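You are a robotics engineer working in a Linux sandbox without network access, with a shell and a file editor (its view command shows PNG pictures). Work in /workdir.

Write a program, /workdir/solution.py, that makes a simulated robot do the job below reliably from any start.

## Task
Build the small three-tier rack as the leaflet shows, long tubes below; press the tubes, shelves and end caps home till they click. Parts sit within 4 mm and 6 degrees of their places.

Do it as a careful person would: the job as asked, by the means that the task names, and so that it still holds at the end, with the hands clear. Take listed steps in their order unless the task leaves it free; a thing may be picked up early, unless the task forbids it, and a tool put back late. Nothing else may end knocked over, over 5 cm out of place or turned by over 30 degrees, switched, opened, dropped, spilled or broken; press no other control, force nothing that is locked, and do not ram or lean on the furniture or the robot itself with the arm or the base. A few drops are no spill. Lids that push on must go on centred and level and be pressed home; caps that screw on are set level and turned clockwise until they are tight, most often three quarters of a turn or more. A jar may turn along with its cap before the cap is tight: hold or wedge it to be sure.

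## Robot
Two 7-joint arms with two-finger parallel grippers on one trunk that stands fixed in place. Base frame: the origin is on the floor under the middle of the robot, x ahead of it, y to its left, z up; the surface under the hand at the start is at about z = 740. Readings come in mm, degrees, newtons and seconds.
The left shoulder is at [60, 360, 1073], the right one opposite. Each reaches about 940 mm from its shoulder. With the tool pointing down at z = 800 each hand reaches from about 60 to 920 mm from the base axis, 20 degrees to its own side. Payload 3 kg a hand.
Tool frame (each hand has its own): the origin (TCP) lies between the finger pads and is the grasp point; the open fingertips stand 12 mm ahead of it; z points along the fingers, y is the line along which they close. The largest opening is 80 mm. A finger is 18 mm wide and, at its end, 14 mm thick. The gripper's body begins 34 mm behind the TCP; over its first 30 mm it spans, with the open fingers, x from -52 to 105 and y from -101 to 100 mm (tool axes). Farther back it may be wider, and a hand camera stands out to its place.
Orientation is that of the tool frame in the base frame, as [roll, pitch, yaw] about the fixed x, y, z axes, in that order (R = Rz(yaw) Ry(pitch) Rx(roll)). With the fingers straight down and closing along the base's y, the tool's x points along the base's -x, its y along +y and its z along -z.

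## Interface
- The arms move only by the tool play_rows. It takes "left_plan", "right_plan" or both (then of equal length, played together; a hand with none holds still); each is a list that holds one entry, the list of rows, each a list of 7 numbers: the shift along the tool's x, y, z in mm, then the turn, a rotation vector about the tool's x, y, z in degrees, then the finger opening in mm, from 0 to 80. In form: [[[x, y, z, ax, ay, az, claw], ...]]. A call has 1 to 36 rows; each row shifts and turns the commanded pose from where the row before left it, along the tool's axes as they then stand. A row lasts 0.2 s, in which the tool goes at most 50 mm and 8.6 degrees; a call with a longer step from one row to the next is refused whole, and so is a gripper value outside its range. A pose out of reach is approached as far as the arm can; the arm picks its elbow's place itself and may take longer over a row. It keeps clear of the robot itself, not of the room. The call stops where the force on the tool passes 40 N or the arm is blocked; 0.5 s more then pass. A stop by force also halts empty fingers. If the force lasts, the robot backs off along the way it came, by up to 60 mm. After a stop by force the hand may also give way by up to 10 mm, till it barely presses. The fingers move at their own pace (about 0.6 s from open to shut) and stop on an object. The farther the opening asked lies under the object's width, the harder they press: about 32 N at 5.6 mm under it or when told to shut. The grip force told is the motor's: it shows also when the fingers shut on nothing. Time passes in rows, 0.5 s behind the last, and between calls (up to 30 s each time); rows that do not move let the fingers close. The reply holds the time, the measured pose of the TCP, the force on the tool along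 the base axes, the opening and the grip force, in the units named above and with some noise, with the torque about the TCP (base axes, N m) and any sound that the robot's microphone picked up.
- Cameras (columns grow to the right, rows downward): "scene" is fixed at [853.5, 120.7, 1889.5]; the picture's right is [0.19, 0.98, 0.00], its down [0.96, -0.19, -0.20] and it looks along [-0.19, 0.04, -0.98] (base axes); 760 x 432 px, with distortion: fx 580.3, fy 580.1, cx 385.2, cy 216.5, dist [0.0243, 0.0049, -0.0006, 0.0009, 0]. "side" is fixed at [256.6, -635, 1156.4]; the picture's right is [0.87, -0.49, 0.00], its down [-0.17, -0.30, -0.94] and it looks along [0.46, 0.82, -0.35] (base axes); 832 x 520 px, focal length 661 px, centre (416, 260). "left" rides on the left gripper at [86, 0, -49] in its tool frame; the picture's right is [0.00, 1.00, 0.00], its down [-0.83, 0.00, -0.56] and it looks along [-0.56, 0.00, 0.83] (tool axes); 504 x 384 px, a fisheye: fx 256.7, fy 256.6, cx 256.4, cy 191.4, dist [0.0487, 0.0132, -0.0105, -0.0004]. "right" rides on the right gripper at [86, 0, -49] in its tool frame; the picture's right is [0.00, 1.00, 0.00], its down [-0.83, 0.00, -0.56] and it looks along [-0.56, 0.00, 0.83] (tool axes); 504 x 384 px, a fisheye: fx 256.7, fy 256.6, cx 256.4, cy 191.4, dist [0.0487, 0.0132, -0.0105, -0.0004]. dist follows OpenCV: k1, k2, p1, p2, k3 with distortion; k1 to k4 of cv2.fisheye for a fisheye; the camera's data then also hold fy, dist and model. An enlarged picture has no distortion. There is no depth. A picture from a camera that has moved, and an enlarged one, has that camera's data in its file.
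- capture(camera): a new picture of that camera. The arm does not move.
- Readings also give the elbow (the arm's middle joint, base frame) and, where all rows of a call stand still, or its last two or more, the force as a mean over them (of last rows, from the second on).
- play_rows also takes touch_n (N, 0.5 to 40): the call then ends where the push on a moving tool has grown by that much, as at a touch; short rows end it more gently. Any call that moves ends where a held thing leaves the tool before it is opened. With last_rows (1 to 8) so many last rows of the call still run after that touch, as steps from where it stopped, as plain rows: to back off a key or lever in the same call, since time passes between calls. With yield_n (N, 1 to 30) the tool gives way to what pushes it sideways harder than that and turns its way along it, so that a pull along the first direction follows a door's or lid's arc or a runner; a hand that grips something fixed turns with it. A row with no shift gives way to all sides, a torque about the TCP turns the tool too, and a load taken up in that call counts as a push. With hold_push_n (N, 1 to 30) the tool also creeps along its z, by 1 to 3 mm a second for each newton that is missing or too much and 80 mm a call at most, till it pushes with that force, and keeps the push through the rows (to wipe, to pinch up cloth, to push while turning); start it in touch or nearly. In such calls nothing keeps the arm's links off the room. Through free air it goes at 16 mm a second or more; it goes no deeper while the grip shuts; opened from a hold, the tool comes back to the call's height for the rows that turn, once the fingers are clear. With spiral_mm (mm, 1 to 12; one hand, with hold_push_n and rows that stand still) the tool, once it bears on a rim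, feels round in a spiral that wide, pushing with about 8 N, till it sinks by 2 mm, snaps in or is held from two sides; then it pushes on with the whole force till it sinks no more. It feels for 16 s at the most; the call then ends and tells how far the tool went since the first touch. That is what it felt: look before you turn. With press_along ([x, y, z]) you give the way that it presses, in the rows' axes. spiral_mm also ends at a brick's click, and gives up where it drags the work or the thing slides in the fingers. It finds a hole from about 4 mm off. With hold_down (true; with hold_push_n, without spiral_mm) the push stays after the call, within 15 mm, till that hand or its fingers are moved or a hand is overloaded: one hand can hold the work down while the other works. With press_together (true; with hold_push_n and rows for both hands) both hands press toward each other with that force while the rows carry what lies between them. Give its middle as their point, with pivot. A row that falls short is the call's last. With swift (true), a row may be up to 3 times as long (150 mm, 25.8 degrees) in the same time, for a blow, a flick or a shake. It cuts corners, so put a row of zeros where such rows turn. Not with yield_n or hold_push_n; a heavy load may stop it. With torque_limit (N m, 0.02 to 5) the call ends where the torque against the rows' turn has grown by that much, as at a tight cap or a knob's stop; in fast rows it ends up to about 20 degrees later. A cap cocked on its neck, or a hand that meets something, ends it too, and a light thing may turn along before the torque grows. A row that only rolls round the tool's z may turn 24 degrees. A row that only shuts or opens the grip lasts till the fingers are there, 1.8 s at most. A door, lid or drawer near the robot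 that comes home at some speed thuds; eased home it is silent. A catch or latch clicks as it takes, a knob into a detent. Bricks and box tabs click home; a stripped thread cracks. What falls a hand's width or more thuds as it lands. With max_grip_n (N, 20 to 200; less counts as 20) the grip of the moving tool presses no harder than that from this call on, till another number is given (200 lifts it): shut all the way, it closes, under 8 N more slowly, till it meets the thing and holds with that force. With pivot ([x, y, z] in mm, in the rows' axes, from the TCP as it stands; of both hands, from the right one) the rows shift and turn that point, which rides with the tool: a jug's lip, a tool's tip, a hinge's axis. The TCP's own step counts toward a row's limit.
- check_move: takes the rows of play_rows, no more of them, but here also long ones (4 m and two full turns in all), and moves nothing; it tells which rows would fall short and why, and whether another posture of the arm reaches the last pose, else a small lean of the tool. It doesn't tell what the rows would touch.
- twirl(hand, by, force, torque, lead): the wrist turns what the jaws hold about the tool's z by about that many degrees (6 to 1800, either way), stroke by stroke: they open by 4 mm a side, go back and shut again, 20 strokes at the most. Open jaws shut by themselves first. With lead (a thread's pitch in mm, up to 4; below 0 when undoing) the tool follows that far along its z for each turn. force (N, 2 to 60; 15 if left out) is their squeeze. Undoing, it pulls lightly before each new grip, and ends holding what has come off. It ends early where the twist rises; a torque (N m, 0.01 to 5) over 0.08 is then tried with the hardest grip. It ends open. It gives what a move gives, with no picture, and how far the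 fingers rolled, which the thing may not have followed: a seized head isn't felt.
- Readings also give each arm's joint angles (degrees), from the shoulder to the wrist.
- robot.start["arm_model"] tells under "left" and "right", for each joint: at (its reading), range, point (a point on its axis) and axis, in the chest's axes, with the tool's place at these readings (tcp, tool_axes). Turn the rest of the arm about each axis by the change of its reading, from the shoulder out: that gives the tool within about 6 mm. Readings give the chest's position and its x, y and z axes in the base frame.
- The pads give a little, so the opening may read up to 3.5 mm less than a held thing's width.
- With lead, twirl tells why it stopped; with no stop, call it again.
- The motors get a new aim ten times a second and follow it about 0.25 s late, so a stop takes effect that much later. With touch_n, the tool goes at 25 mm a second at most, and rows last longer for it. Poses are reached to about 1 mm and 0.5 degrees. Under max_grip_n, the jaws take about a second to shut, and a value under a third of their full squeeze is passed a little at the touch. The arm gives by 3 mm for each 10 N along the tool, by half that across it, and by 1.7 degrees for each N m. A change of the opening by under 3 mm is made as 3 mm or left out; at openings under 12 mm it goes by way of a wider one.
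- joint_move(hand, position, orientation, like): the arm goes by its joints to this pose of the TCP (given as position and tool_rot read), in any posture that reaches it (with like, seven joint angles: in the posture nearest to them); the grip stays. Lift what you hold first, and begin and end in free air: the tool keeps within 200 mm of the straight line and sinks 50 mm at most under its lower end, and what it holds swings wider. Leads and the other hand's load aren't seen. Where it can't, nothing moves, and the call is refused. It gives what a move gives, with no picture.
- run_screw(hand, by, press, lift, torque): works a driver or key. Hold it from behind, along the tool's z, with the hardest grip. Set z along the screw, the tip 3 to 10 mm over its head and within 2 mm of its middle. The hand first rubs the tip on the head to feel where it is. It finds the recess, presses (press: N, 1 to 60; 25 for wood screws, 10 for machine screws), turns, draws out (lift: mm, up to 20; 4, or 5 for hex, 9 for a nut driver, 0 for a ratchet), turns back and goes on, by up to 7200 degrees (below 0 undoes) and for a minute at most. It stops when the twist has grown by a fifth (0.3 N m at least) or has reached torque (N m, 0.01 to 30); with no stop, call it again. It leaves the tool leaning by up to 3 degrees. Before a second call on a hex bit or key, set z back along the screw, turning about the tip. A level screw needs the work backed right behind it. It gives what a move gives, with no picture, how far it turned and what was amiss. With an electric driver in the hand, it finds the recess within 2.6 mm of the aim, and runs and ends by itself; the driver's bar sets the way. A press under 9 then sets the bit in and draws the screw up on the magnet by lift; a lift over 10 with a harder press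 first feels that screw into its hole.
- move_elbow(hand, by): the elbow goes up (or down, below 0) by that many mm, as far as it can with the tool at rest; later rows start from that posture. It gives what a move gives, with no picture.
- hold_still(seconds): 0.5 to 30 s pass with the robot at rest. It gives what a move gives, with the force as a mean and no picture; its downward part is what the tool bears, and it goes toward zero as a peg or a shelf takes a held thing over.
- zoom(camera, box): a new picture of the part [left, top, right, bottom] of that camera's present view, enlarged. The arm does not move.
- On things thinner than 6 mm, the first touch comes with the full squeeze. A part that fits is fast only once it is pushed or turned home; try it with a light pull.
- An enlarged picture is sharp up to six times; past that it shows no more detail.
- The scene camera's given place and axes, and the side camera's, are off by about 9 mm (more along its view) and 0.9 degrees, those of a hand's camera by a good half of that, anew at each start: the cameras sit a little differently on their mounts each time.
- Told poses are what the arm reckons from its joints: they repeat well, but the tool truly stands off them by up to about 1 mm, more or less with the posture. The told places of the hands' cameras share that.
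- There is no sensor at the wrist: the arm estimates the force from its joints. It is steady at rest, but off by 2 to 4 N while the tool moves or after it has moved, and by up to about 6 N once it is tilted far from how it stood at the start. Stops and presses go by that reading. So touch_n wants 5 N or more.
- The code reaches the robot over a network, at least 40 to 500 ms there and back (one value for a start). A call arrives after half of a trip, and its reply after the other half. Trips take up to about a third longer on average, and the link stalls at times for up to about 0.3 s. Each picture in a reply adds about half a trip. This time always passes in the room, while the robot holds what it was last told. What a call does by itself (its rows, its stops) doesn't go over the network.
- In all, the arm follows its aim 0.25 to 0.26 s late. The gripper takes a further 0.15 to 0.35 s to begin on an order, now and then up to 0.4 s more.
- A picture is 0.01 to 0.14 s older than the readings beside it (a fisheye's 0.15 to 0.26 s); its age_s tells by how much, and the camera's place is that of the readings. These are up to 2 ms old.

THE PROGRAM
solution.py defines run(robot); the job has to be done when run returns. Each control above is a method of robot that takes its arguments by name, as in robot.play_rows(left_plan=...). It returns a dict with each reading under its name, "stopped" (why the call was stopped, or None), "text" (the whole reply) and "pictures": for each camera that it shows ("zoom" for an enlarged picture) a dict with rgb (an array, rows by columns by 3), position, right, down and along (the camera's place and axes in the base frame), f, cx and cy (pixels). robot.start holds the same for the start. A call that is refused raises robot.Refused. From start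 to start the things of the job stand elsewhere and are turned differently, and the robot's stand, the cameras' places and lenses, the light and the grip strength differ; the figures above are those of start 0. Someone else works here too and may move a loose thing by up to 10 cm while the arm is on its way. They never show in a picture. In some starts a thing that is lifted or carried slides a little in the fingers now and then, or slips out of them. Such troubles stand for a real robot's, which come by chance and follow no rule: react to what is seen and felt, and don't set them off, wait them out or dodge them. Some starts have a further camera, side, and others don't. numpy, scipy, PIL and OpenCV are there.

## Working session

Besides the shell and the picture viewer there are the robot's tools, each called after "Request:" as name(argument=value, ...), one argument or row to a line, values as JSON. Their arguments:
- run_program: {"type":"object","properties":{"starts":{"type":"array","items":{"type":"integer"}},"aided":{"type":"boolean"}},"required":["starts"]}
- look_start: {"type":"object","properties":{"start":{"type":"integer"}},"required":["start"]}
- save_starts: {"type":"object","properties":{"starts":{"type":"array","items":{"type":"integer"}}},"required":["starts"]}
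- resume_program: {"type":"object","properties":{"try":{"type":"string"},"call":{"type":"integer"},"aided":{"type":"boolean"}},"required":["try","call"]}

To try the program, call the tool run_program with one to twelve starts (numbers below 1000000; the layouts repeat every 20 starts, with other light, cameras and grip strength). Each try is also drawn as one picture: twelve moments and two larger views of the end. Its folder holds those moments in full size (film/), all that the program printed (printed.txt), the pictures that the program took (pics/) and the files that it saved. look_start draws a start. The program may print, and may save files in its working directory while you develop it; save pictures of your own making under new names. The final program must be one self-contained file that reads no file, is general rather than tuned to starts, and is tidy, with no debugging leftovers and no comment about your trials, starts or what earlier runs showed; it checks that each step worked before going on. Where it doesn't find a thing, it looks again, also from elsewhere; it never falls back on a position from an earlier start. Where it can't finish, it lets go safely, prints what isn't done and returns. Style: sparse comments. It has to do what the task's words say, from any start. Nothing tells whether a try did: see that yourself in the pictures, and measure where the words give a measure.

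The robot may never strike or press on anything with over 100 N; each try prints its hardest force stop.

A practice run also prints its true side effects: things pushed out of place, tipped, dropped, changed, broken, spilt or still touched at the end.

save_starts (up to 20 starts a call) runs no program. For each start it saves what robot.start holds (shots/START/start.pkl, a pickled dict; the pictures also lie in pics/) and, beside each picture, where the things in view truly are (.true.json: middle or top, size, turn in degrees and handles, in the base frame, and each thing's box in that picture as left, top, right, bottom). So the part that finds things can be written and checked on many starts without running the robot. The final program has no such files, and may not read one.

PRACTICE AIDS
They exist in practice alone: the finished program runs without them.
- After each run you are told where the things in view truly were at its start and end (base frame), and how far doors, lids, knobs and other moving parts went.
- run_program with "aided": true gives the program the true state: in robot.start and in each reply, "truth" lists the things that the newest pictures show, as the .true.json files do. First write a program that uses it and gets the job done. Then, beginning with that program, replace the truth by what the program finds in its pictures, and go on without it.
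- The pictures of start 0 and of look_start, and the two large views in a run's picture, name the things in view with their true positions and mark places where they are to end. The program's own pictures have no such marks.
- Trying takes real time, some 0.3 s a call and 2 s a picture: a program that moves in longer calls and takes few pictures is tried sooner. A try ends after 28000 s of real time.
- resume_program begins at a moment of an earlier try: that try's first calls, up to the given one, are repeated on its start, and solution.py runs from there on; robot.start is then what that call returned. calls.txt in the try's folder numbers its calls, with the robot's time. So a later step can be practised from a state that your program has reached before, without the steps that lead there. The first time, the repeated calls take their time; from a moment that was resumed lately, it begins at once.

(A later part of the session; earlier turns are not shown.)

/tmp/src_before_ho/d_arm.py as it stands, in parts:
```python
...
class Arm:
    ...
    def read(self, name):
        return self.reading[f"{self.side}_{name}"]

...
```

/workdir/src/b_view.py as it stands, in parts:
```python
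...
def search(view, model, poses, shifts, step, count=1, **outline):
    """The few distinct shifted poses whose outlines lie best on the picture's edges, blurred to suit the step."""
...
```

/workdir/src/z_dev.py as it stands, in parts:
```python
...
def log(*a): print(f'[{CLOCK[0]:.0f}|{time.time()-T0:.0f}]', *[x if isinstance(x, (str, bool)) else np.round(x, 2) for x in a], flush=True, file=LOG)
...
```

```bash
cd /workdir; cat > dev/s_slips.py <<'E'
import glob,re
n=0
for f in sorted(glob.glob('runs/0*/log.txt')):
    if int(f[5:8])<24: continue
    L=open(f).read().splitlines(); n+=1
    for i,l in enumerate(L):
        if 'PICK' in l: pk=l
        if 'gripped' in l: t0=int(l[1:].split('|')[0])
        if 'held thing left' in l and not any('DROP' in x for x in L[i-2:i+2]):
            print(f[5:-8],re.search(r'PICK (.*?) \[(.*?)\]',pk).groups(),int(l[1:].split('|')[0])-t0,'s',re.search(r'(left|right) \[(.*?)\]',l).group(2),re.search(r'row \d+',l).group(0),'ASIDE'*('ASIDE' in pk))
print(n)
E
python3 dev/s_slips.py; ls runs/042_start146/survey*
```

```text
runs/042_start146/survey000.pkl
runs/042_start146/survey009.pkl
runs/042_start146/survey041.pkl
runs/042_start146/survey051.pkl
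runs/042_start146/survey057.pkl
runs/042_start146/survey061.pkl
runs/042_start146/survey071.pkl
runs/042_start146/survey081.pkl
runs/042_start146/survey085.pkl
runs/042_start146/survey088.pkl
runs/042_start146/survey100.pkl
runs/042_start146/survey102.pkl
runs/042_start146/survey105.pkl
runs/042_start146/survey115.pkl
runs/042_start146/survey117.pkl
runs/042_start146/survey121.pkl
runs/042_start146/survey131.pkl
runs/042_start146/survey135.pkl
runs/042_start146/survey139.pkl
runs/042_start146/survey149.pkl
runs/042_start146/survey151.pkl
runs/042_start146/survey153.pkl
runs/042_start146/survey163.pkl
runs/042_start146/survey167.pkl
runs/042_start146/survey171.pkl
runs/042_start146/survey181.pkl
runs/042_start146/survey183.pklTraceback (most recent call last):
  File "/workdir/dev/s_slips.py", line 10, in <module>
    print(f[5:-8],re.search(r'PICK (.*?) \[(.*?)\]',pk).groups(),int(l[1:].split('|')[0])-t0,'s',re.search(r'(left|right) \[(.*?)\]',l).group(2),re.search(r'row \d+',l).group(0),'ASIDE'*('ASIDE' in pk))
                                                                                          ^^
NameError: name 't0' is not defined
```

```bash
cd /workdir && wc -l src/*.py && cat src/a_geom.py src/b_view.py
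```

```text
   267 src/a_geom.py
   250 src/b_view.py
   214 src/c_map.py
   156 src/d_arm.py
   528 src/e_plan.py
   533 src/f_job.py
   138 src/z_dev.py
  2086 total
"""Builds the three-tier rack with both arms, guided by the hand cameras.

Lengths are in mm, angles in degrees. Poses are 4x4 matrices; a part's origin is the middle of its foot.
"""
from collections import Counter
from dataclasses import dataclass, replace
from itertools import chain, product

import cv2
import numpy as np
from numpy.linalg import inv, norm
from scipy.optimize import least_squares, linear_sum_assignment
from scipy.spatial import KDTree
from scipy.spatial.transform import Rotation


class Trouble(Exception):
    """A step went wrong; it may work after a fresh look."""


class Slipped(Trouble):
    """The load left the fingers."""


# ---------------------------------------------------------------- geometry

def rot(vector):
    return Rotation.from_rotvec(vector, degrees=True).as_matrix()


def rotvec(R):
    return Rotation.from_matrix(R).as_rotvec(degrees=True)


def frame(position=(0, 0, 0), R=np.eye(3)):
    T = np.eye(4)
    T[:3, :3], T[:3, 3] = R, position
    return T


def flat(x, y, z, yaw=0.0):
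    c, s = np.cos(np.radians(yaw)), np.sin(np.radians(yaw))
    return np.array([[c, -s, 0, x], [s, c, 0, y], [0, 0, 1, z], [0, 0, 0, 1]])


def raised(T, dz):
    return flat(0, 0, dz) @ T


def twist(six):
    return frame(six[:3], rot(six[3:]))


def untwist(T):
    return np.r_[T[:3, 3], rotvec(T[:3, :3])]


def apply(T, points):
    return np.asarray(points, float) @ T[:3, :3].T + T[:3, 3]


def apply_each(poses, points):
    return np.asarray(points, float) @ poses[:, :3, :3].transpose(0, 2, 1) + poses[:, None, :3, 3]


def unit(v):
    return v / np.maximum(norm(v, axis=-1, keepdims=True), 1e-9)


def wrap(angle, period=360):
    return (angle + period / 2) % period - period / 2


def yaw_of(T):
    return np.degrees(np.arctan2(-T[..., 0, 1], T[..., 1, 1]))


def lean_of(T):
    return np.degrees(np.arccos(np.clip(T[2, 2], -1, 1)))


def down(position, yaw=0.0, tilt=0.0):
    """Tool pose with the fingers down. At yaw 0 the camera is on the robot's side; tilt lowers the camera."""
    c, s = np.cos(np.radians(tilt)), np.sin(np.radians(tilt))
    return flat(*position, yaw) @ frame(R=[[-c, 0, s], [0, 1, 0], [-s, 0, -c]])


class Round:
    """A cylinder or cone along z. Rims 0 and 1 are its foot and its top."""

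    def __init__(self, height, radius, top_radius=None, rims=(0, 1), bore=None):
        self.height, self.r0, self.r1 = height, radius, top_radius or radius
        self.rings = [((0, self.r0), (height, self.r1))[k] for k in rims] + ([(height, bore)] if bore else [])

    def edges(self, eye, step):
        points, tangents = [np.zeros((0, 3))], [np.zeros((0, 3))]
        for z, r in self.rings:
            a = np.linspace(0, 2 * np.pi, int(3 * np.pi * r / step) + 6, endpoint=False)
            points.append(np.c_[r * np.cos(a), r * np.sin(a), a * 0 + z])
            tangents.append(np.c_[-np.sin(a), np.cos(a), a * 0])
        grazing = (self.r0 + (self.r1 - self.r0) * eye[2] / self.height) / max(norm(eye[:2]), 1e-6)
        if abs(grazing) < 1:
            n = int(self.height / step) + 1
            for a in np.arctan2(eye[1], eye[0]) + np.arccos(grazing) * np.array([-1, 1]):
                out = np.array([np.cos(a), np.sin(a), 0])
                side = (self.r1 - self.r0) * out + [0, 0, self.height]
                points.append(self.r0 * out + (np.arange(n)[:, None] + 0.5) / n * side)
                tangents.append(np.tile(unit(side), (n, 1)))
        return np.vstack(points), np.vstack(tangents)

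    def hides(self, points, eye, grow):
        ray = eye - points
        dz = np.where(abs(ray[:, 2]) < 1e-9, 1e-9, ray[:, 2])
        a, b = (-grow - points[:, 2]) / dz, (self.height + grow - points[:, 2]) / dz
        lo, hi = np.maximum(np.minimum(a, b), 0), np.minimum(np.maximum(a, b), 1)
        nearest = -(points[:, :2] * ray[:, :2]).sum(1) / np.maximum((ray[:, :2] ** 2).sum(1), 1e-9)
        hit = np.zeros(len(points), bool)
        for t in (lo, hi, np.clip(nearest, lo, hi)):
            q = points + t[:, None] * ray
            hit |= np.hypot(q[:, 0], q[:, 1]) < self.r0 + (self.r1 - self.r0) * q[:, 2] / self.height + grow
        return hit & (lo < hi)


class Box:
    """A box; only its edges along the given axes are looked for in pictures."""

    def __init__(self, lo, hi, axes=(0, 1, 2)):
        self.lo, self.hi, self.axes = np.minimum(lo, hi) * 1.0, np.maximum(lo, hi) * 1.0, axes

    def corners(self):
        return np.array(list(product(*zip(self.lo, self.hi))))

    def edges(self, eye, step):
        points, tangents = [np.zeros((0, 3))], [np.zeros((0, 3))]
        for k, a, b in product(self.axes, (self.lo, self.hi), (self.lo, self.hi)):
            n = int((self.hi[k] - self.lo[k]) / step / 2) + 1
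            line = np.zeros((n, 3))
            line[:, k] = self.lo[k] + (np.arange(n) + 0.5) / n * (self.hi[k] - self.lo[k])
            line[:, k - 1], line[:, k - 2] = a[k - 1], b[k - 2]
            points.append(line)
            tangents.append(np.tile(np.eye(3)[k], (n, 1)))
        return np.vstack(points), np.vstack(tangents)

    def hides(self, points, eye, grow):
        ray = np.where(abs(eye - points) < 1e-9, 1e-9, eye - points)
        a, b = (self.lo - grow - points) / ray, (self.hi + grow - points) / ray
        return np.maximum(np.minimum(a, b).max(1), 0) < np.minimum(np.maximum(a, b).min(1), 1)

    def distance(self, points):
        beyond = np.maximum(self.lo - points, points - self.hi)
        return norm(np.maximum(beyond, 0), axis=-1) + np.minimum(beyond.max(-1), 0)

    def surface(self, step=14):
        axes = [np.linspace(a, b, int(np.ceil((b - a) / step)) + 1) for a, b in zip(self.lo, self.hi)]
        points = np.stack(np.meshgrid(*axes), -1).reshape(-1, 3)
        return points[self.distance(points) > -1e-6]


def placed(model, T):
    """A model is a list of (solid, pose)."""
    return [(solid, T @ pose) for solid, pose in model]


def hidden(model, points, eye, grow):
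    hit = np.zeros(len(points), bool)
    for solid, pose in model:
        back = inv(pose)
        hit |= solid.hides(apply(back, points), apply(back, eye), grow)
    return hit


# ---------------------------------------------------------------- the parts

HERE, UP = np.eye(4), np.array([0.0, 0.0, 1.0])
TABLE = 740.0
SOCKETS = [(105 * i, 52 * j) for i in (-1, 1) for j in (-1, 1)]
SOCKET_HEIGHT, SOCKET_DEPTH, CLOTH_HEIGHT, CAP_DEPTH = 38, 14, 24, 5
HOLES = [(48 * i - 72, 24 * j) for j in (-1, 1) for i in range(4)]
HOLE_FLOOR = 5


@dataclass(eq=False)
class Kind:
    name: str
    model: list
    size: tuple
    dark: bool = False

    def __post_init__(self):
        x, y, self.height = self.size
        self.box = Box((-x / 2, -y / 2, 0), (x / 2, y / 2, self.height))
        self.surface = self.box.surface()


def shelf_kind(name):
    along_x = rot([0, 90, 0])
    model = [(Round(SOCKET_HEIGHT, 9, bore=6.5), flat(x, y, 0)) for x, y in SOCKETS]
    model += [(Box((-82.8, -52, CLOTH_HEIGHT - 1), (82.8, 52, CLOTH_HEIGHT), axes=(1,)), HERE)]
    for s in (-1, 1):
        model += [(Box((-4, -52, 7), (4, 52, 31.5), axes=()), flat(105 * s, 0, 0)),
                  (Round(210, 4, rims=()), frame((-105, 52 * s, 19), along_x)),
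                  (Round(165.6, 4.8, rims=()), frame((-82.8, 52 * s, 19), along_x))]
    return Kind(name, model, (228, 122, SOCKET_HEIGHT))


def tube_kind(name, length):
    model = [(Round(length - 2, 5, rims=(0,)), flat(0, 0, 1)), (Round(1, 5, 4, rims=(1,)), flat(0, 0, length - 1))]
    return Kind(name, model, (10, 10, length))


BLACK, BLUE, RED = (shelf_kind(colour + " shelf") for colour in ("black", "blue", "red"))
LONG, SHORT = tube_kind("long tube", 125), tube_kind("short tube", 90)
PANEL = Kind("side panel", [(Round(52, 9, bore=7), flat(0, 52 * s, 0)) for s in (-1, 1)]
             + [(Box((-1.5, -44, 0), (1.5, 44, 52), axes=(1,)), HERE)], (18, 122, 52), dark=True)
CAP = Kind("end cap", [(Round(15, 12), HERE), (Round(5, 12, 7.2, rims=(1,)), flat(0, 0, 15))], (24, 24, 20), dark=True)
BLOCK = Kind("tube block", [(Box((-100, -46, 0), (100, 46, 26)), HERE)], (200, 92, 26))
SHELVES, TUBES, ROUND, SMALL = (BLACK, BLUE, RED), (LONG, SHORT), (LONG, SHORT, CAP), (LONG, SHORT, CAP, PANEL)


def resting(kind, lean):
    """The pose of a part that rests over the origin with its top leaning toward x."""
    if not lean:
        return HERE
    T = frame(R=rot([0, lean, 0])) @ flat(0, 0, -kind.height / 2)
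    return raised(T, -min(apply(pose, solid.edges(UP, 1)[0])[:, 2].min() for solid, pose in placed(kind.model, T)))


@dataclass(eq=False)
class Part:
    kind: Kind
    T: np.ndarray

    @property
    def xy(self):
        return apply(self.T, UP * self.kind.height / 2)[:2]

    @property
    def lean(self):
        return round(lean_of(self.T))

    @property
    def stand(self):
        """The level pose under a part that rests."""
        return self.T @ inv(resting(self.kind, self.lean))

    @property
    def model(self):
        return placed(self.kind.model, self.T)

    @property
    def surface(self):
        return apply(self.T, self.kind.surface)

    def at_rest(self, floor):
        """The part as it is likely to stand or lie once let go; all but a cap look the same upside down."""
        axis = self.T[:3, 2] * (1 if self.kind is CAP or self.T[2, 2] > 0 else -1)
        if axis[2] > 0.7:
            return Part(self.kind, flat(*self.xy, floor, yaw_of(self.T)))
        return Part(self.kind, flat(*self.xy, floor, np.degrees(np.arctan2(axis[1], axis[0]))) @ resting(self.kind, 90))

    def near(self, other, distance):
        return self.kind is other.kind and norm(self.xy - other.xy) < distance


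def models(parts):
    return [solid for part in parts for solid in part.model]


# ---------------------------------------------------------------- fitting models to pictures

def finger_boxes(opening):
    half = opening / 2
    return [box for s in (-1, 1) for box in (Box((-10, s * half, -12), (10, s * (half + 15), 12)),
                                             Box((-12, s * (half + 2), -36), (12, s * (half + 28), -10)))]


def camera_pose(picture):
    axes = np.c_[picture["right"], picture["down"], picture["along"]]
    return frame(picture["position"], Rotation.from_matrix(axes).as_matrix())


def project(picture, camera, points):
    p = (np.asarray(points, float) - camera[:3, 3]) @ camera[:3, :3]
    if picture.get("model") == "fisheye":
        r = np.maximum(np.hypot(p[..., 0], p[..., 1]), 1e-9)
        angle = np.arctan2(r, p[..., 2])
        gain = angle * np.polyval([*picture["dist"][::-1], 1], np.minimum(angle, 1.35) ** 2) / r
    else:
        gain = 1 / np.maximum(p[..., 2], 1e-6)
    return np.stack([picture["cx"] + picture["f"] * p[..., 0] * gain,
                     picture["cy"] + picture.get("fy", picture["f"]) * p[..., 1] * gain], -1)


def remounted(camera, tool, error):
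    """The camera pose with its mounting error (shift and turn in the tool's axes) taken in."""
    axes = tool[:3, :3]
    return frame(camera[:3, 3] + axes @ error[:3], rot(axes @ error[3:]) @ camera[:3, :3])


def sample(image, uv):
    uv = uv.astype(np.float32)
    return cv2.remap(image, uv[..., 0], uv[..., 1], cv2.INTER_LINEAR, borderMode=cv2.BORDER_REPLICATE)


class View:
    """A picture from a hand camera. `error` is that hand's own array, so later calibration reaches old views."""

    def __init__(self, picture, tool, opening, error):
        self.picture, self.tool, self.error, self.hand = picture, tool, error, id(error)
        self.told = camera_pose(picture)
        self.image = cv2.GaussianBlur(picture["rgb"].astype(np.float32), (0, 0), 0.9)
        self.fingers = [(box, tool) for box in finger_boxes(opening)]

    @property
    def camera(self):
        return remounted(self.told, self.tool, self.error)

    @property
    def eye(self):
        return self.camera[:3, 3]

    def project(self, points):
        return project(self.picture, self.camera, points)

    def scale(self, points):
        """Pixels per mm."""
        return self.picture["f"] / norm(points - self.eye, axis=-1)

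    def inside(self, uv):
        return ((uv > 3) & (uv < np.array(self.image.shape[1::-1]) - 4)).all(-1)

    def sees(self, points):
        """Whether the points lie in the picture, away from the gripper."""
        ray = (points - self.eye) @ self.tool[:3, :3]
        return self.inside(self.project(points)) & (-ray[..., 0] < 1.19 * ray[..., 2])

    def outline(self, model, T, blockers=(), silhouette=False, across=(0, 0, 0)):
        """Visible edge points and their tangents in the model's frame, but for the edges that run along `across`.

        The tangents of a silhouette all run the same way round.
        """
        back, eye = inv(T), self.eye
        points, tangents = [], []
        for solid, pose in model:
            p, t = solid.edges(apply(inv(pose) @ back, eye), 2.0)
            points.append(apply(pose, p))
            tangents.append(t @ pose[:3, :3].T)
        points, tangents = np.vstack(points), np.vstack(tangents)
        keep = self.inside(self.project(apply(T, points))) & (abs(tangents @ across) < 0.9)
        points, tangents, own_eye = points[keep], tangents[keep], apply(back, eye)
        keep = ~hidden(model, points, own_eye, -0.12)
        keep &= ~hidden([*self.fingers, *blockers], apply(T, points), eye, 1.5)
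        if silhouette:
            aside = unit(np.cross(points - own_eye, tangents))
            covered = [hidden(model, own_eye + 3 * (points + s * aside - own_eye), own_eye, 0) for s in (-1, 1)]
            keep &= ~(covered[0] & covered[1])
            tangents[covered[0]] *= -1
        return points[keep], tangents[keep]

    def normals(self, points, tangents):
        uv = self.project(points)
        return uv, unit(self.project(points + 0.2 * tangents) - uv)[:, ::-1] * [1, -1]

    def edges_near(self, T, points, tangents, reach, dark=False):
        """For each model point the likeliest picture edge within `reach` pixels: place, normal and weight."""
        uv, normal = self.normals(apply(T, points), tangents @ T[:3, :3].T)
        offsets = np.arange(-reach - 1, reach + 1.01, 0.5)
        across = uv[:, None] + offsets[:, None] * normal[:, None]
        along = (normal[:, ::-1] * [1, -1])[:, None]
        profile = sum(sample(self.image, across + k * along) for k in (-1.2, 0, 1.2)) / 3
        change = profile[:, 2:] - profile[:, :-2]
        slope = norm(change, axis=2) * (change.sum(2) > 0 if dark else 1)
        a, b, c, offsets = slope[:, :-2], slope[:, 1:-1], slope[:, 2:], offsets[2:-2]
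        merit = np.where((b >= a) & (b > c), b / (b + 8) * np.exp(-0.5 * (offsets / reach) ** 2), 0)
        best = np.arange(len(uv)), merit.argmax(1)
        a, b, c, found = a[best], b[best], c[best], merit[best] > 0
        offset = found * (offsets[best[1]] + 0.25 * (a - c) / np.minimum(a - 2 * b + c, -1e-6))
        return uv + offset[:, None] * normal, normal, found * b ** 2 / (b ** 2 + 16)


def steps(span, step):
    return step * np.arange(-(span // step), span // step + 1)


def search(view, model, poses, shifts, step, count=1, **outline):
    """The few distinct shifted poses whose outlines lie best on the picture's edges, blurred to suit the step."""
    T = poses[len(poses) // 2]
    points, tangents = view.outline(model, T, **outline)
    if len(points) < 8:
        return [T]
    some = slice(None, None, len(points) // 200 + 1)
    points, tangents = points[some], tangents[some]
    image = cv2.GaussianBlur(view.image, (0, 0), max(0.4 * step * view.scale(apply(T, points)).mean(), 0.3))
    slopes = np.dstack([cv2.Sobel(image, -1, 1, 0), cv2.Sobel(image, -1, 0, 1)]) / 8
    scores = np.zeros((len(shifts), len(poses)))
    for k, pose in enumerate(poses):
        normal = view.normals(apply(pose, points), tangents @ pose[:3, :3].T)[1].astype(np.float32)
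        uv = view.project(apply(pose, points + shifts[:, None]))
        both = sample(slopes, uv)
        slope = norm(both[..., :3] * normal[:, :1] + both[..., 3:] * normal[:, 1:], axis=2) * view.inside(uv)
        scores[:, k] = (slope / (slope + 5)).mean(1)
    best = []
    for _ in range(count):
        shift, k = np.unravel_index(scores.argmax(), scores.shape)
        best.append(poses[k] @ frame(shifts[shift]))
        scores[norm(shifts - shifts[shift], axis=1) < 3.1 * step] = 0
    return best


def slide(view, model, T, span, step, turns=(0,), count=1, **outline):
    shifts = np.array(list(product(steps(span, step), steps(span, step), [0])))
    return search(view, model, [T @ flat(0, 0, 0, turn) for turn in turns], shifts, step, count, **outline)


def fit(views, model, prior, sigma, reaches=(6, 4, 3, 2, 2), start=None, **outline):
    """Refines a pose against picture edges. Returns it with the share of the outline that was matched."""
    x = np.zeros(6) if start is None else untwist(inv(prior) @ start)
    stiffness = np.array(sigma, float) ** -2
    for reach in reaches:
        T, matches, scales = prior @ twist(x), [], []
        for view in views:
            points, tangents = view.outline(model, T, **outline)
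            if len(points) >= 8:
                edges = view.edges_near(T, points, tangents, reach, dark=outline.get("silhouette"))
                matches.append((view.picture, view.camera, points, *edges))
                scales.append(view.scale(apply(T, points)))
        if not matches:
            return T, 0.0
        weights = np.concatenate([match[-1] for match in matches])

        def misses(x):
            T = prior @ twist(x)
            return np.concatenate([((project(picture, camera, apply(T, points)) - uv) * normal).sum(1)
                                   for picture, camera, points, uv, normal, _ in matches])

        miss = misses(x)
        J = np.array([(misses(x + 1e-3 * e) - miss) / 1e-3 for e in np.eye(6)]).T
        for _ in range(3):
            w = weights / (1 + (miss / max(reach / 4, 0.4)) ** 2) / 4
            x = x - np.linalg.solve(J.T @ (J * w[:, None]) + np.diag(stiffness), J.T @ (w * miss) + stiffness * x)
            miss = misses(x)
    return prior @ twist(x), float((weights * (abs(miss) < np.maximum(0.8, 0.3 * np.concatenate(scales)))).mean())


def likeliest(fits):
    return max(fits, key=lambda found: found[1], default=(None, 0))


def level(T):
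    return flat(*T[:3, 3], yaw_of(T))


def locate(views, model, T, span, turn=0.0, count=1, **outline):
    """Finds an upright thing near T."""
    step = max(span / 6, 1.0)
    sigma = (3, 3, 0.3, 0.02, 0.02, 2 if turn else 0.01)
    guesses = [T] + slide(views[0], model, T, span, step, steps(turn, step), count, **outline)
    T, quality = likeliest(fit(views, model, guess, sigma, **outline) for guess in guesses)
    return level(T), quality


def locate_part(views, part, span, turn, **outline):
    """Finds a part near its pose, resting as it does. Returns its pose and how well it is seen."""
    rest, stand = resting(part.kind, part.lean), part.stand
    turn *= part.kind not in ROUND or part.lean % 180 != 0
    T, quality = locate(views, placed(part.kind.model, rest), stand, span, turn, silhouette=part.kind.dark, **outline)
    return flat(*T[:2, 3], stand[2, 3], yaw_of(T)) @ rest, quality


def agreement(views, part, blockers):
    """How well the pictures show a part, each taken on its own."""
    return np.mean([fit([view], part.kind.model, part.T, (0.7, 0.7, 0.7, 0.02, 0.02, 0.5), (4, 3, 2),
                        blockers=blockers, silhouette=part.kind.dark)[1] for view in views])


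def solve_mounting(sightings, model, T, error):
    """Fits a camera's mounting error and the pose of a thing on the table that it saw from several sides."""
    spread = np.array([5, 5, 5, 0.5, 0.5, 0.5, 12, 12, 0.01, 0.05, 0.05, 3])
    T = raised(T, TABLE - T[2, 3])

    def misses(x):
        pose = T @ twist(x[6:])
        return np.concatenate(
            [((project(view.picture, remounted(view.told, view.tool, x[:6]), apply(pose, points)) - uv) * normal).sum(1)
             * np.sqrt(weight) for view, points, uv, normal, weight in sightings] + [3 * x / spread])

    x = least_squares(misses, np.r_[error, np.zeros(6)], loss="soft_l1").x
    return x[:6], level(T @ twist(x[6:]))


def tube_slides(view, kind, T):
    """How far a held tube may have slid down: its side is smooth, so the first sharp edge along it is near its top."""
    slides = np.arange(32, -8, -0.25)
    middle = apply(T, UP * (kind.height - slides[:, None]))
    uv = view.project(middle + steps(1.5, 0.5)[:, None, None] * view.tool[:3, 1])
    slope = norm(np.diff(sample(view.image, uv).mean(0), axis=0), axis=1) / norm(np.diff(uv[0], axis=0), axis=1)
    first = slides[np.argmax(np.r_[slope, np.inf] > 10)]
    return np.arange(first - 6, first + 3, 0.7) if first > 6 else [0]


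def find_held(view, kind, taken, knocked):
    """The pose of a part in the fingers, in the tool's frame. Since it was taken it may have slid down or swung."""
    tool, up, tube = view.tool, taken[:3, 2], kind in TUBES
    model = placed(kind.model, taken)
    slides = tube_slides(view, kind, tool @ taken) if tube else np.arange(-4, 22, 0.7)
    shifts = np.array([[x, y, 0] - dz * up for x in steps(0 if tube else 3, 1) for y in steps(1, 1) for dz in slides])
    swings = [steps(1.2, 0.4)] + [steps(12, 0.4) if tube else steps(20, 2)] * (knocked or not tube)
    guesses = [search(view, model, [tool @ frame(R=rot([0, a, 0])) for a in angles], shifts, 0.7, across=up * tube)[0]
               for angles in swings]
    found = []
    for guess in guesses + [tool] * int(min(slides) < 3):
        T, quality = fit([view], model, guess, (1.2, 0.7, 0.7 if tube else 2, 0.7, 2, 0.5), (5, 4, 3, 2, 2))
        quality = (quality + fit([view], model, T, [0.01] * 6, (2,), across=up * tube)[1]) / 2
        moved = untwist(inv(tool) @ T)
        found.append((quality - 0.15 * ramp(norm(moved[:3]), 2, 6) - 0.03 * min(abs(moved[4]), 6), quality, T))
    _, quality, T = max(found, key=lambda f: f[0])
    return inv(tool) @ T @ taken, quality
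```

```bash
cd /workdir && cat src/c_map.py
```

```text
# ---------------------------------------------------------------- finding things on the table

CELL = 3.0
ORIGIN = np.array([220.0, -520.0])
GRID = ORIGIN + CELL * np.stack(np.mgrid[:290, :460], -1)


def cells(xy):
    index = np.round((np.asarray(xy)[..., :2] - ORIGIN) / CELL).astype(int)
    return np.clip(index[..., 0], 0, GRID.shape[0] - 1), np.clip(index[..., 1], 0, GRID.shape[1] - 1)


def grid_at(z):
    return np.dstack([GRID, np.full(GRID.shape[:2], z)])


def footprint(parts, margin):
    mask = np.zeros(GRID.shape[:2], np.uint8)
    for part in parts:
        corners = (apply(part.T, part.kind.box.corners())[:, :2] - ORIGIN) / CELL
        cv2.fillConvexPoly(mask, cv2.convexHull(np.int32(corners[:, ::-1].round())), 1)
    return cv2.dilate(mask, disc(margin)) > 0


def ramp(x, lo, hi):
    return np.clip((x - lo) / (hi - lo), 0, 1)


def disc(radius):
    return cv2.getStructuringElement(cv2.MORPH_ELLIPSE, (2 * int(radius / CELL) + 1,) * 2)


def stencil(shape, yaw):
    """The mean over the cells where shape(x, y) holds, as a filter kernel."""
    x, y = CELL * np.mgrid[-48:49, -48:49]
    c, s = np.cos(np.radians(yaw)), np.sin(np.radians(yaw))
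    mask = shape(abs(c * x + s * y), abs(c * y - s * x))
    return (mask / mask.sum()).astype(np.float32)


def match(terms, yaws):
    """Best score and yaw in each cell; a term is (map, shape, weight)."""
    scores = np.array([sum(weight * cv2.filter2D(image, -1, stencil(shape, yaw)) for image, shape, weight in terms)
                       for yaw in yaws])
    return scores.max(0), np.asarray(yaws)[scores.argmax(0)]


def peaks(score, yaw, floor, apart, most):
    score = score.copy()
    for _ in range(most):
        best = np.unravel_index(score.argmax(), score.shape)
        if score[best] < floor:
            return
        yield flat(*GRID[best], TABLE, yaw[best])
        score[norm(GRID - GRID[best], axis=2) < apart] = -np.inf


def nearest(views, T, count, blockers=()):
    """The wide pictures that show the place best."""
    def rank(view):
        points = T[:3, 3] + [[50, 0, 10], [0, 0, 10], [-50, 0, 10]]
        seen = view.sees(points) & ~hidden(blockers, points, view.eye, 6)
        return norm(view.eye - T[:3, 3]) + 300 * (~seen).sum()
    return sorted(views, key=rank)[:count]


class Survey:
    """Colour maps of the table, merged from wide pictures."""
    COLOURS = ("table", "dark", "red", "blue", "wood", "other", "green")

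    def __init__(self, views, blockers=()):
        self.views, self.blockers, self.layers = views, list(blockers), {}
        hands = {view.hand for view in views}
        tints = {hand: self.table_tint([view for view in views if view.hand == hand]) for hand in hands}
        self.colours = [self.classify(view, tints[view.hand]) for view in views]

    @staticmethod
    def tint(image):
        log = np.log(image + 10)
        return log[..., [0, 2]] - log[..., 1:2]

    def table_tint(self, views):
        ground = grid_at(TABLE)[::3, ::3]
        tints = np.vstack([self.tint(sample(view.image, view.project(ground)))[
            view.sees(ground) & (norm(ground - view.eye, axis=2) < 480)] for view in views])
        greenness = -tints.sum(1)
        centre = np.median(tints[greenness > np.percentile(greenness, 50)], axis=0)
        for _ in range(5):
            centre = np.median(tints[norm(tints - centre, axis=1) < 0.08], axis=0)
        return centre

    def classify(self, view, table_tint):
        tint = self.tint(view.image) - table_tint
        red, blue = tint[..., 0], tint[..., 1]
        light = view.image.mean(2)
        alike = ramp(norm(tint, axis=2), 0.125, 0.08)
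        bare = (alike * (light > 0.5 * np.median(light[alike > 0.5]))).astype(np.float32)
        spread = [cv2.GaussianBlur(cv2.resize(image, None, fx=0.25, fy=0.25, interpolation=cv2.INTER_AREA), (0, 0), 7)
                  for image in (bare * light, bare)]
        around = cv2.resize((spread[0] + 1e-3 * np.median(light)) / (spread[1] + 1e-3), light.shape[::-1])
        dark = ramp(light / around, 0.65, 0.45) * ramp(norm(tint, axis=2), 0.5, 0.35)
        table = alike * (1 - dark)
        wood = ramp(red, 0.12, 0.2) * ramp(blue, -0.06, -0.13)
        layers = table, dark, ramp(red, 0.5, 0.65), ramp(blue, 0.3, 0.42), wood, 1 - table, -(red + blue) / 2
        return np.dstack(layers).astype(np.float16)

    def layer(self, colour, height):
        """How much of that colour the pictures show at that height over the table; near pictures count more."""
        if height not in self.layers:
            points, total, weights = grid_at(TABLE + height), 0, 0
            for view, colours in zip(self.views, self.colours):
                seen = view.sees(points)
                seen[seen] = ~hidden(self.blockers, points[seen], view.eye, 6)
                weight = np.float32(seen * (400 / norm(points - view.eye, axis=2)) ** 6)[..., None]
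                total, weights = total + sample(np.float32(colours), view.project(points)) * weight, weights + weight
            unseen = np.float32([-(name == "green") for name in self.COLOURS])
            self.layers[height] = np.where(weights > 1e-4, total / (weights + 1e-9), unseen)
        return self.layers[height][..., self.COLOURS.index(colour)].copy()

    def nearest(self, T, count):
        return nearest(self.views, T, count, self.blockers)

    def find_large(self, kind, taken):
        """Pose of a shelf or the block, or None."""
        other = self.layer("other", CLOTH_HEIGHT)
        if kind is BLACK:
            colour = other - sum(self.layer(name, CLOTH_HEIGHT) for name in ("red", "blue", "wood"))
        else:
            colour = self.layer({RED: "red", BLUE: "blue", BLOCK: "wood"}[kind], CLOTH_HEIGHT)
        a, b = (98, 44) if kind is BLOCK else (81, 54)
        long, wide = kind.size[0] / 2, kind.size[1] / 2
        terms = [(colour, lambda x, y: (x < a) & (y < b), 1.0),
                 (other, lambda x, y: (x < long + 22) & (y < wide + 22) & ((x > long + 4) | (y > wide + 4)), -0.7)]
        if kind is BLACK:
            terms += [(other, lambda x, y: (abs(x - 100) < 9) & (y < 58), 0.3)]
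        else:
            terms += [(colour, lambda x, y: (x < a + 16) & (y < b + 16) & ((x > a + 4) | (y > b + 4)), -0.5)]
        score, yaw = match(terms, np.arange(0, 180, 5))
        score[taken] = -1
        found = [locate(self.nearest(T, 1), kind.model, T, 15, 7.5, blockers=self.blockers)
                 for T in peaks(score, yaw, 0.3, 60, 3)]
        T, quality = likeliest(found)
        log('large', kind.name, score.max(), [f[1] for f in found])
        return T if quality > 0.3 else None

    def find_tubes(self, block):
        """The tubes that may stand in the block, likeliest first; each row holds one length."""
        views, rows = self.nearest(block.T, 3), []
        blockers = block.model + self.blockers
        for kind, holes in product(TUBES, (HOLES[:4], HOLES[4:])):
            tubes = [Part(kind, block.T @ flat(x, y, HOLE_FLOOR)) for x, y in holes]
            rows.append([(fit(views, kind.model, tube.T, [1, 1] + [0.01] * 4, (3, 2), blockers=blockers)[1], tube)
                         for tube in tubes])
        log('tubes', np.array([[q for q, _ in row] for row in rows]).ravel())
        found = max(rows[0] + rows[3], rows[1] + rows[2], key=lambda found: sum(quality for quality, _ in found))
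        return [tube for quality, tube in sorted(found, key=lambda f: -f[0]) if quality > 0.1]

    def table_top(self, parts):
        """The cells that are bare table or lie under or between the parts."""
        top = self.layer("table", 0) > 0.5
        rows = top.mean(1) > 0.3 * top.mean(1).max()
        green = cv2.GaussianBlur(self.layer("green", 0), (0, 0), 1)
        top &= np.percentile(green[rows], 80, axis=0) > -0.045
        top |= footprint(parts, 6)
        top = cv2.morphologyEx(top.astype(np.uint8), cv2.MORPH_OPEN, disc(7))
        _, labels, stats, _ = cv2.connectedComponentsWithStats(top)
        top = (labels == 1 + stats[1:, cv2.CC_STAT_AREA].argmax()).astype(np.uint8)
        top = cv2.morphologyEx(np.pad(top, 40), cv2.MORPH_CLOSE, disc(75))[40:-40, 40:-40]
        return top > 0

    def spot(self, kind, lean, terms, allowed, floor, blockers, count):
        """Parts at the best matches of a template, each with a score and how well its outline is seen."""
        score, yaw = match(terms, [0] if kind is CAP else np.arange(0, 180, 4))
        for T in peaks(np.where(allowed, score, 0), yaw, 0.3 if kind in ROUND else 0.4, 18, 3 * count):
            guess = Part(kind, raised(T, floor) @ resting(kind, lean))
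            seen, quality = locate_part(self.nearest(T, 2), guess, 4, 3, blockers=blockers + self.blockers)
            log('small', kind.name, lean, floor, guess.xy, yaw_of(T), score[cells(T[:3, 3])], quality)
            yield quality + score[cells(T[:3, 3])], quality, Part(kind, seen)

    def find_small(self, wanted, allowed, blockers=(), floor=0):
        """Panels and caps in the allowed cells, that high over the table: a few more than wanted, likeliest first."""
        low, middle, high = (self.layer("dark", floor + height) for height in (9, 26, 44))
        tall = np.minimum(np.minimum(low, middle), high)
        standing = [(tall, lambda x, y: np.hypot(x, y - 52) < 7, 0.6), (tall, lambda x, y: (x < 2.5) & (y < 42), 0.4),
                    (tall, lambda x, y: (abs(x - 15) < 4) & (y < 40), -0.3)]
        found = list(self.spot(PANEL, 0, standing, allowed, floor, [*blockers], wanted[PANEL]))
        free = allowed & ~footprint(self.best_apart(found, wanted[PANEL], 0.42), 15)
        grey = free * (self.layer("other", floor + 9) - sum(self.layer(name, floor + 9) for name in ("red", "blue", "wood")))
        lying = [(grey, lambda x, y: (x < 23) & (y < 58), 1.0),
                 (grey, lambda x, y: (x < 42) & (y < 78) & ((x > 31) | (y > 67)), -1.0)]
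        found += self.spot(PANEL, 90, lying, free, floor, [*blockers], wanted[PANEL])
        panels = self.best_apart(found, wanted[PANEL] + 2, 0.25)
        sure = panels[:wanted[PANEL]]
        dot = [(low, lambda x, y: np.hypot(x, y) < 10, 1.0), (low, lambda x, y: abs(np.hypot(x, y) - 23) < 3, -1.0)]
        found = self.spot(CAP, 0, dot, allowed & ~footprint(sure, 9), floor, [*blockers, *models(sure)], wanted[CAP])
        return panels + self.best_apart(found, wanted[CAP] + 2, 0.2)

    def find_lying(self, tube, allowed, blockers):
        other, half = self.layer("other", 5) - self.layer("dark", 5), tube.height / 2
        stroke = [(other, lambda x, y: (x < half - 3) & (y < 3.5), 1.0),
                  (other, lambda x, y: (x < half) & (abs(y - 15) < 4), -1.0)]
        return self.best_apart(self.spot(tube, 90, stroke, allowed, 0, blockers, 1), 2, 0.3)

    @staticmethod
    def best_apart(found, count, floor):
        parts = []
        for _, quality, part in sorted(found, key=lambda f: -f[0]):
            inner = (part.surface + part.surface.mean(0)) / 2
            clash = any(other.kind.box.distance(apply(inv(other.T), inner)).min() < 0 for other in parts)
            if quality > floor and not clash and len(parts) < count:
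                parts.append(part)
        return parts
```

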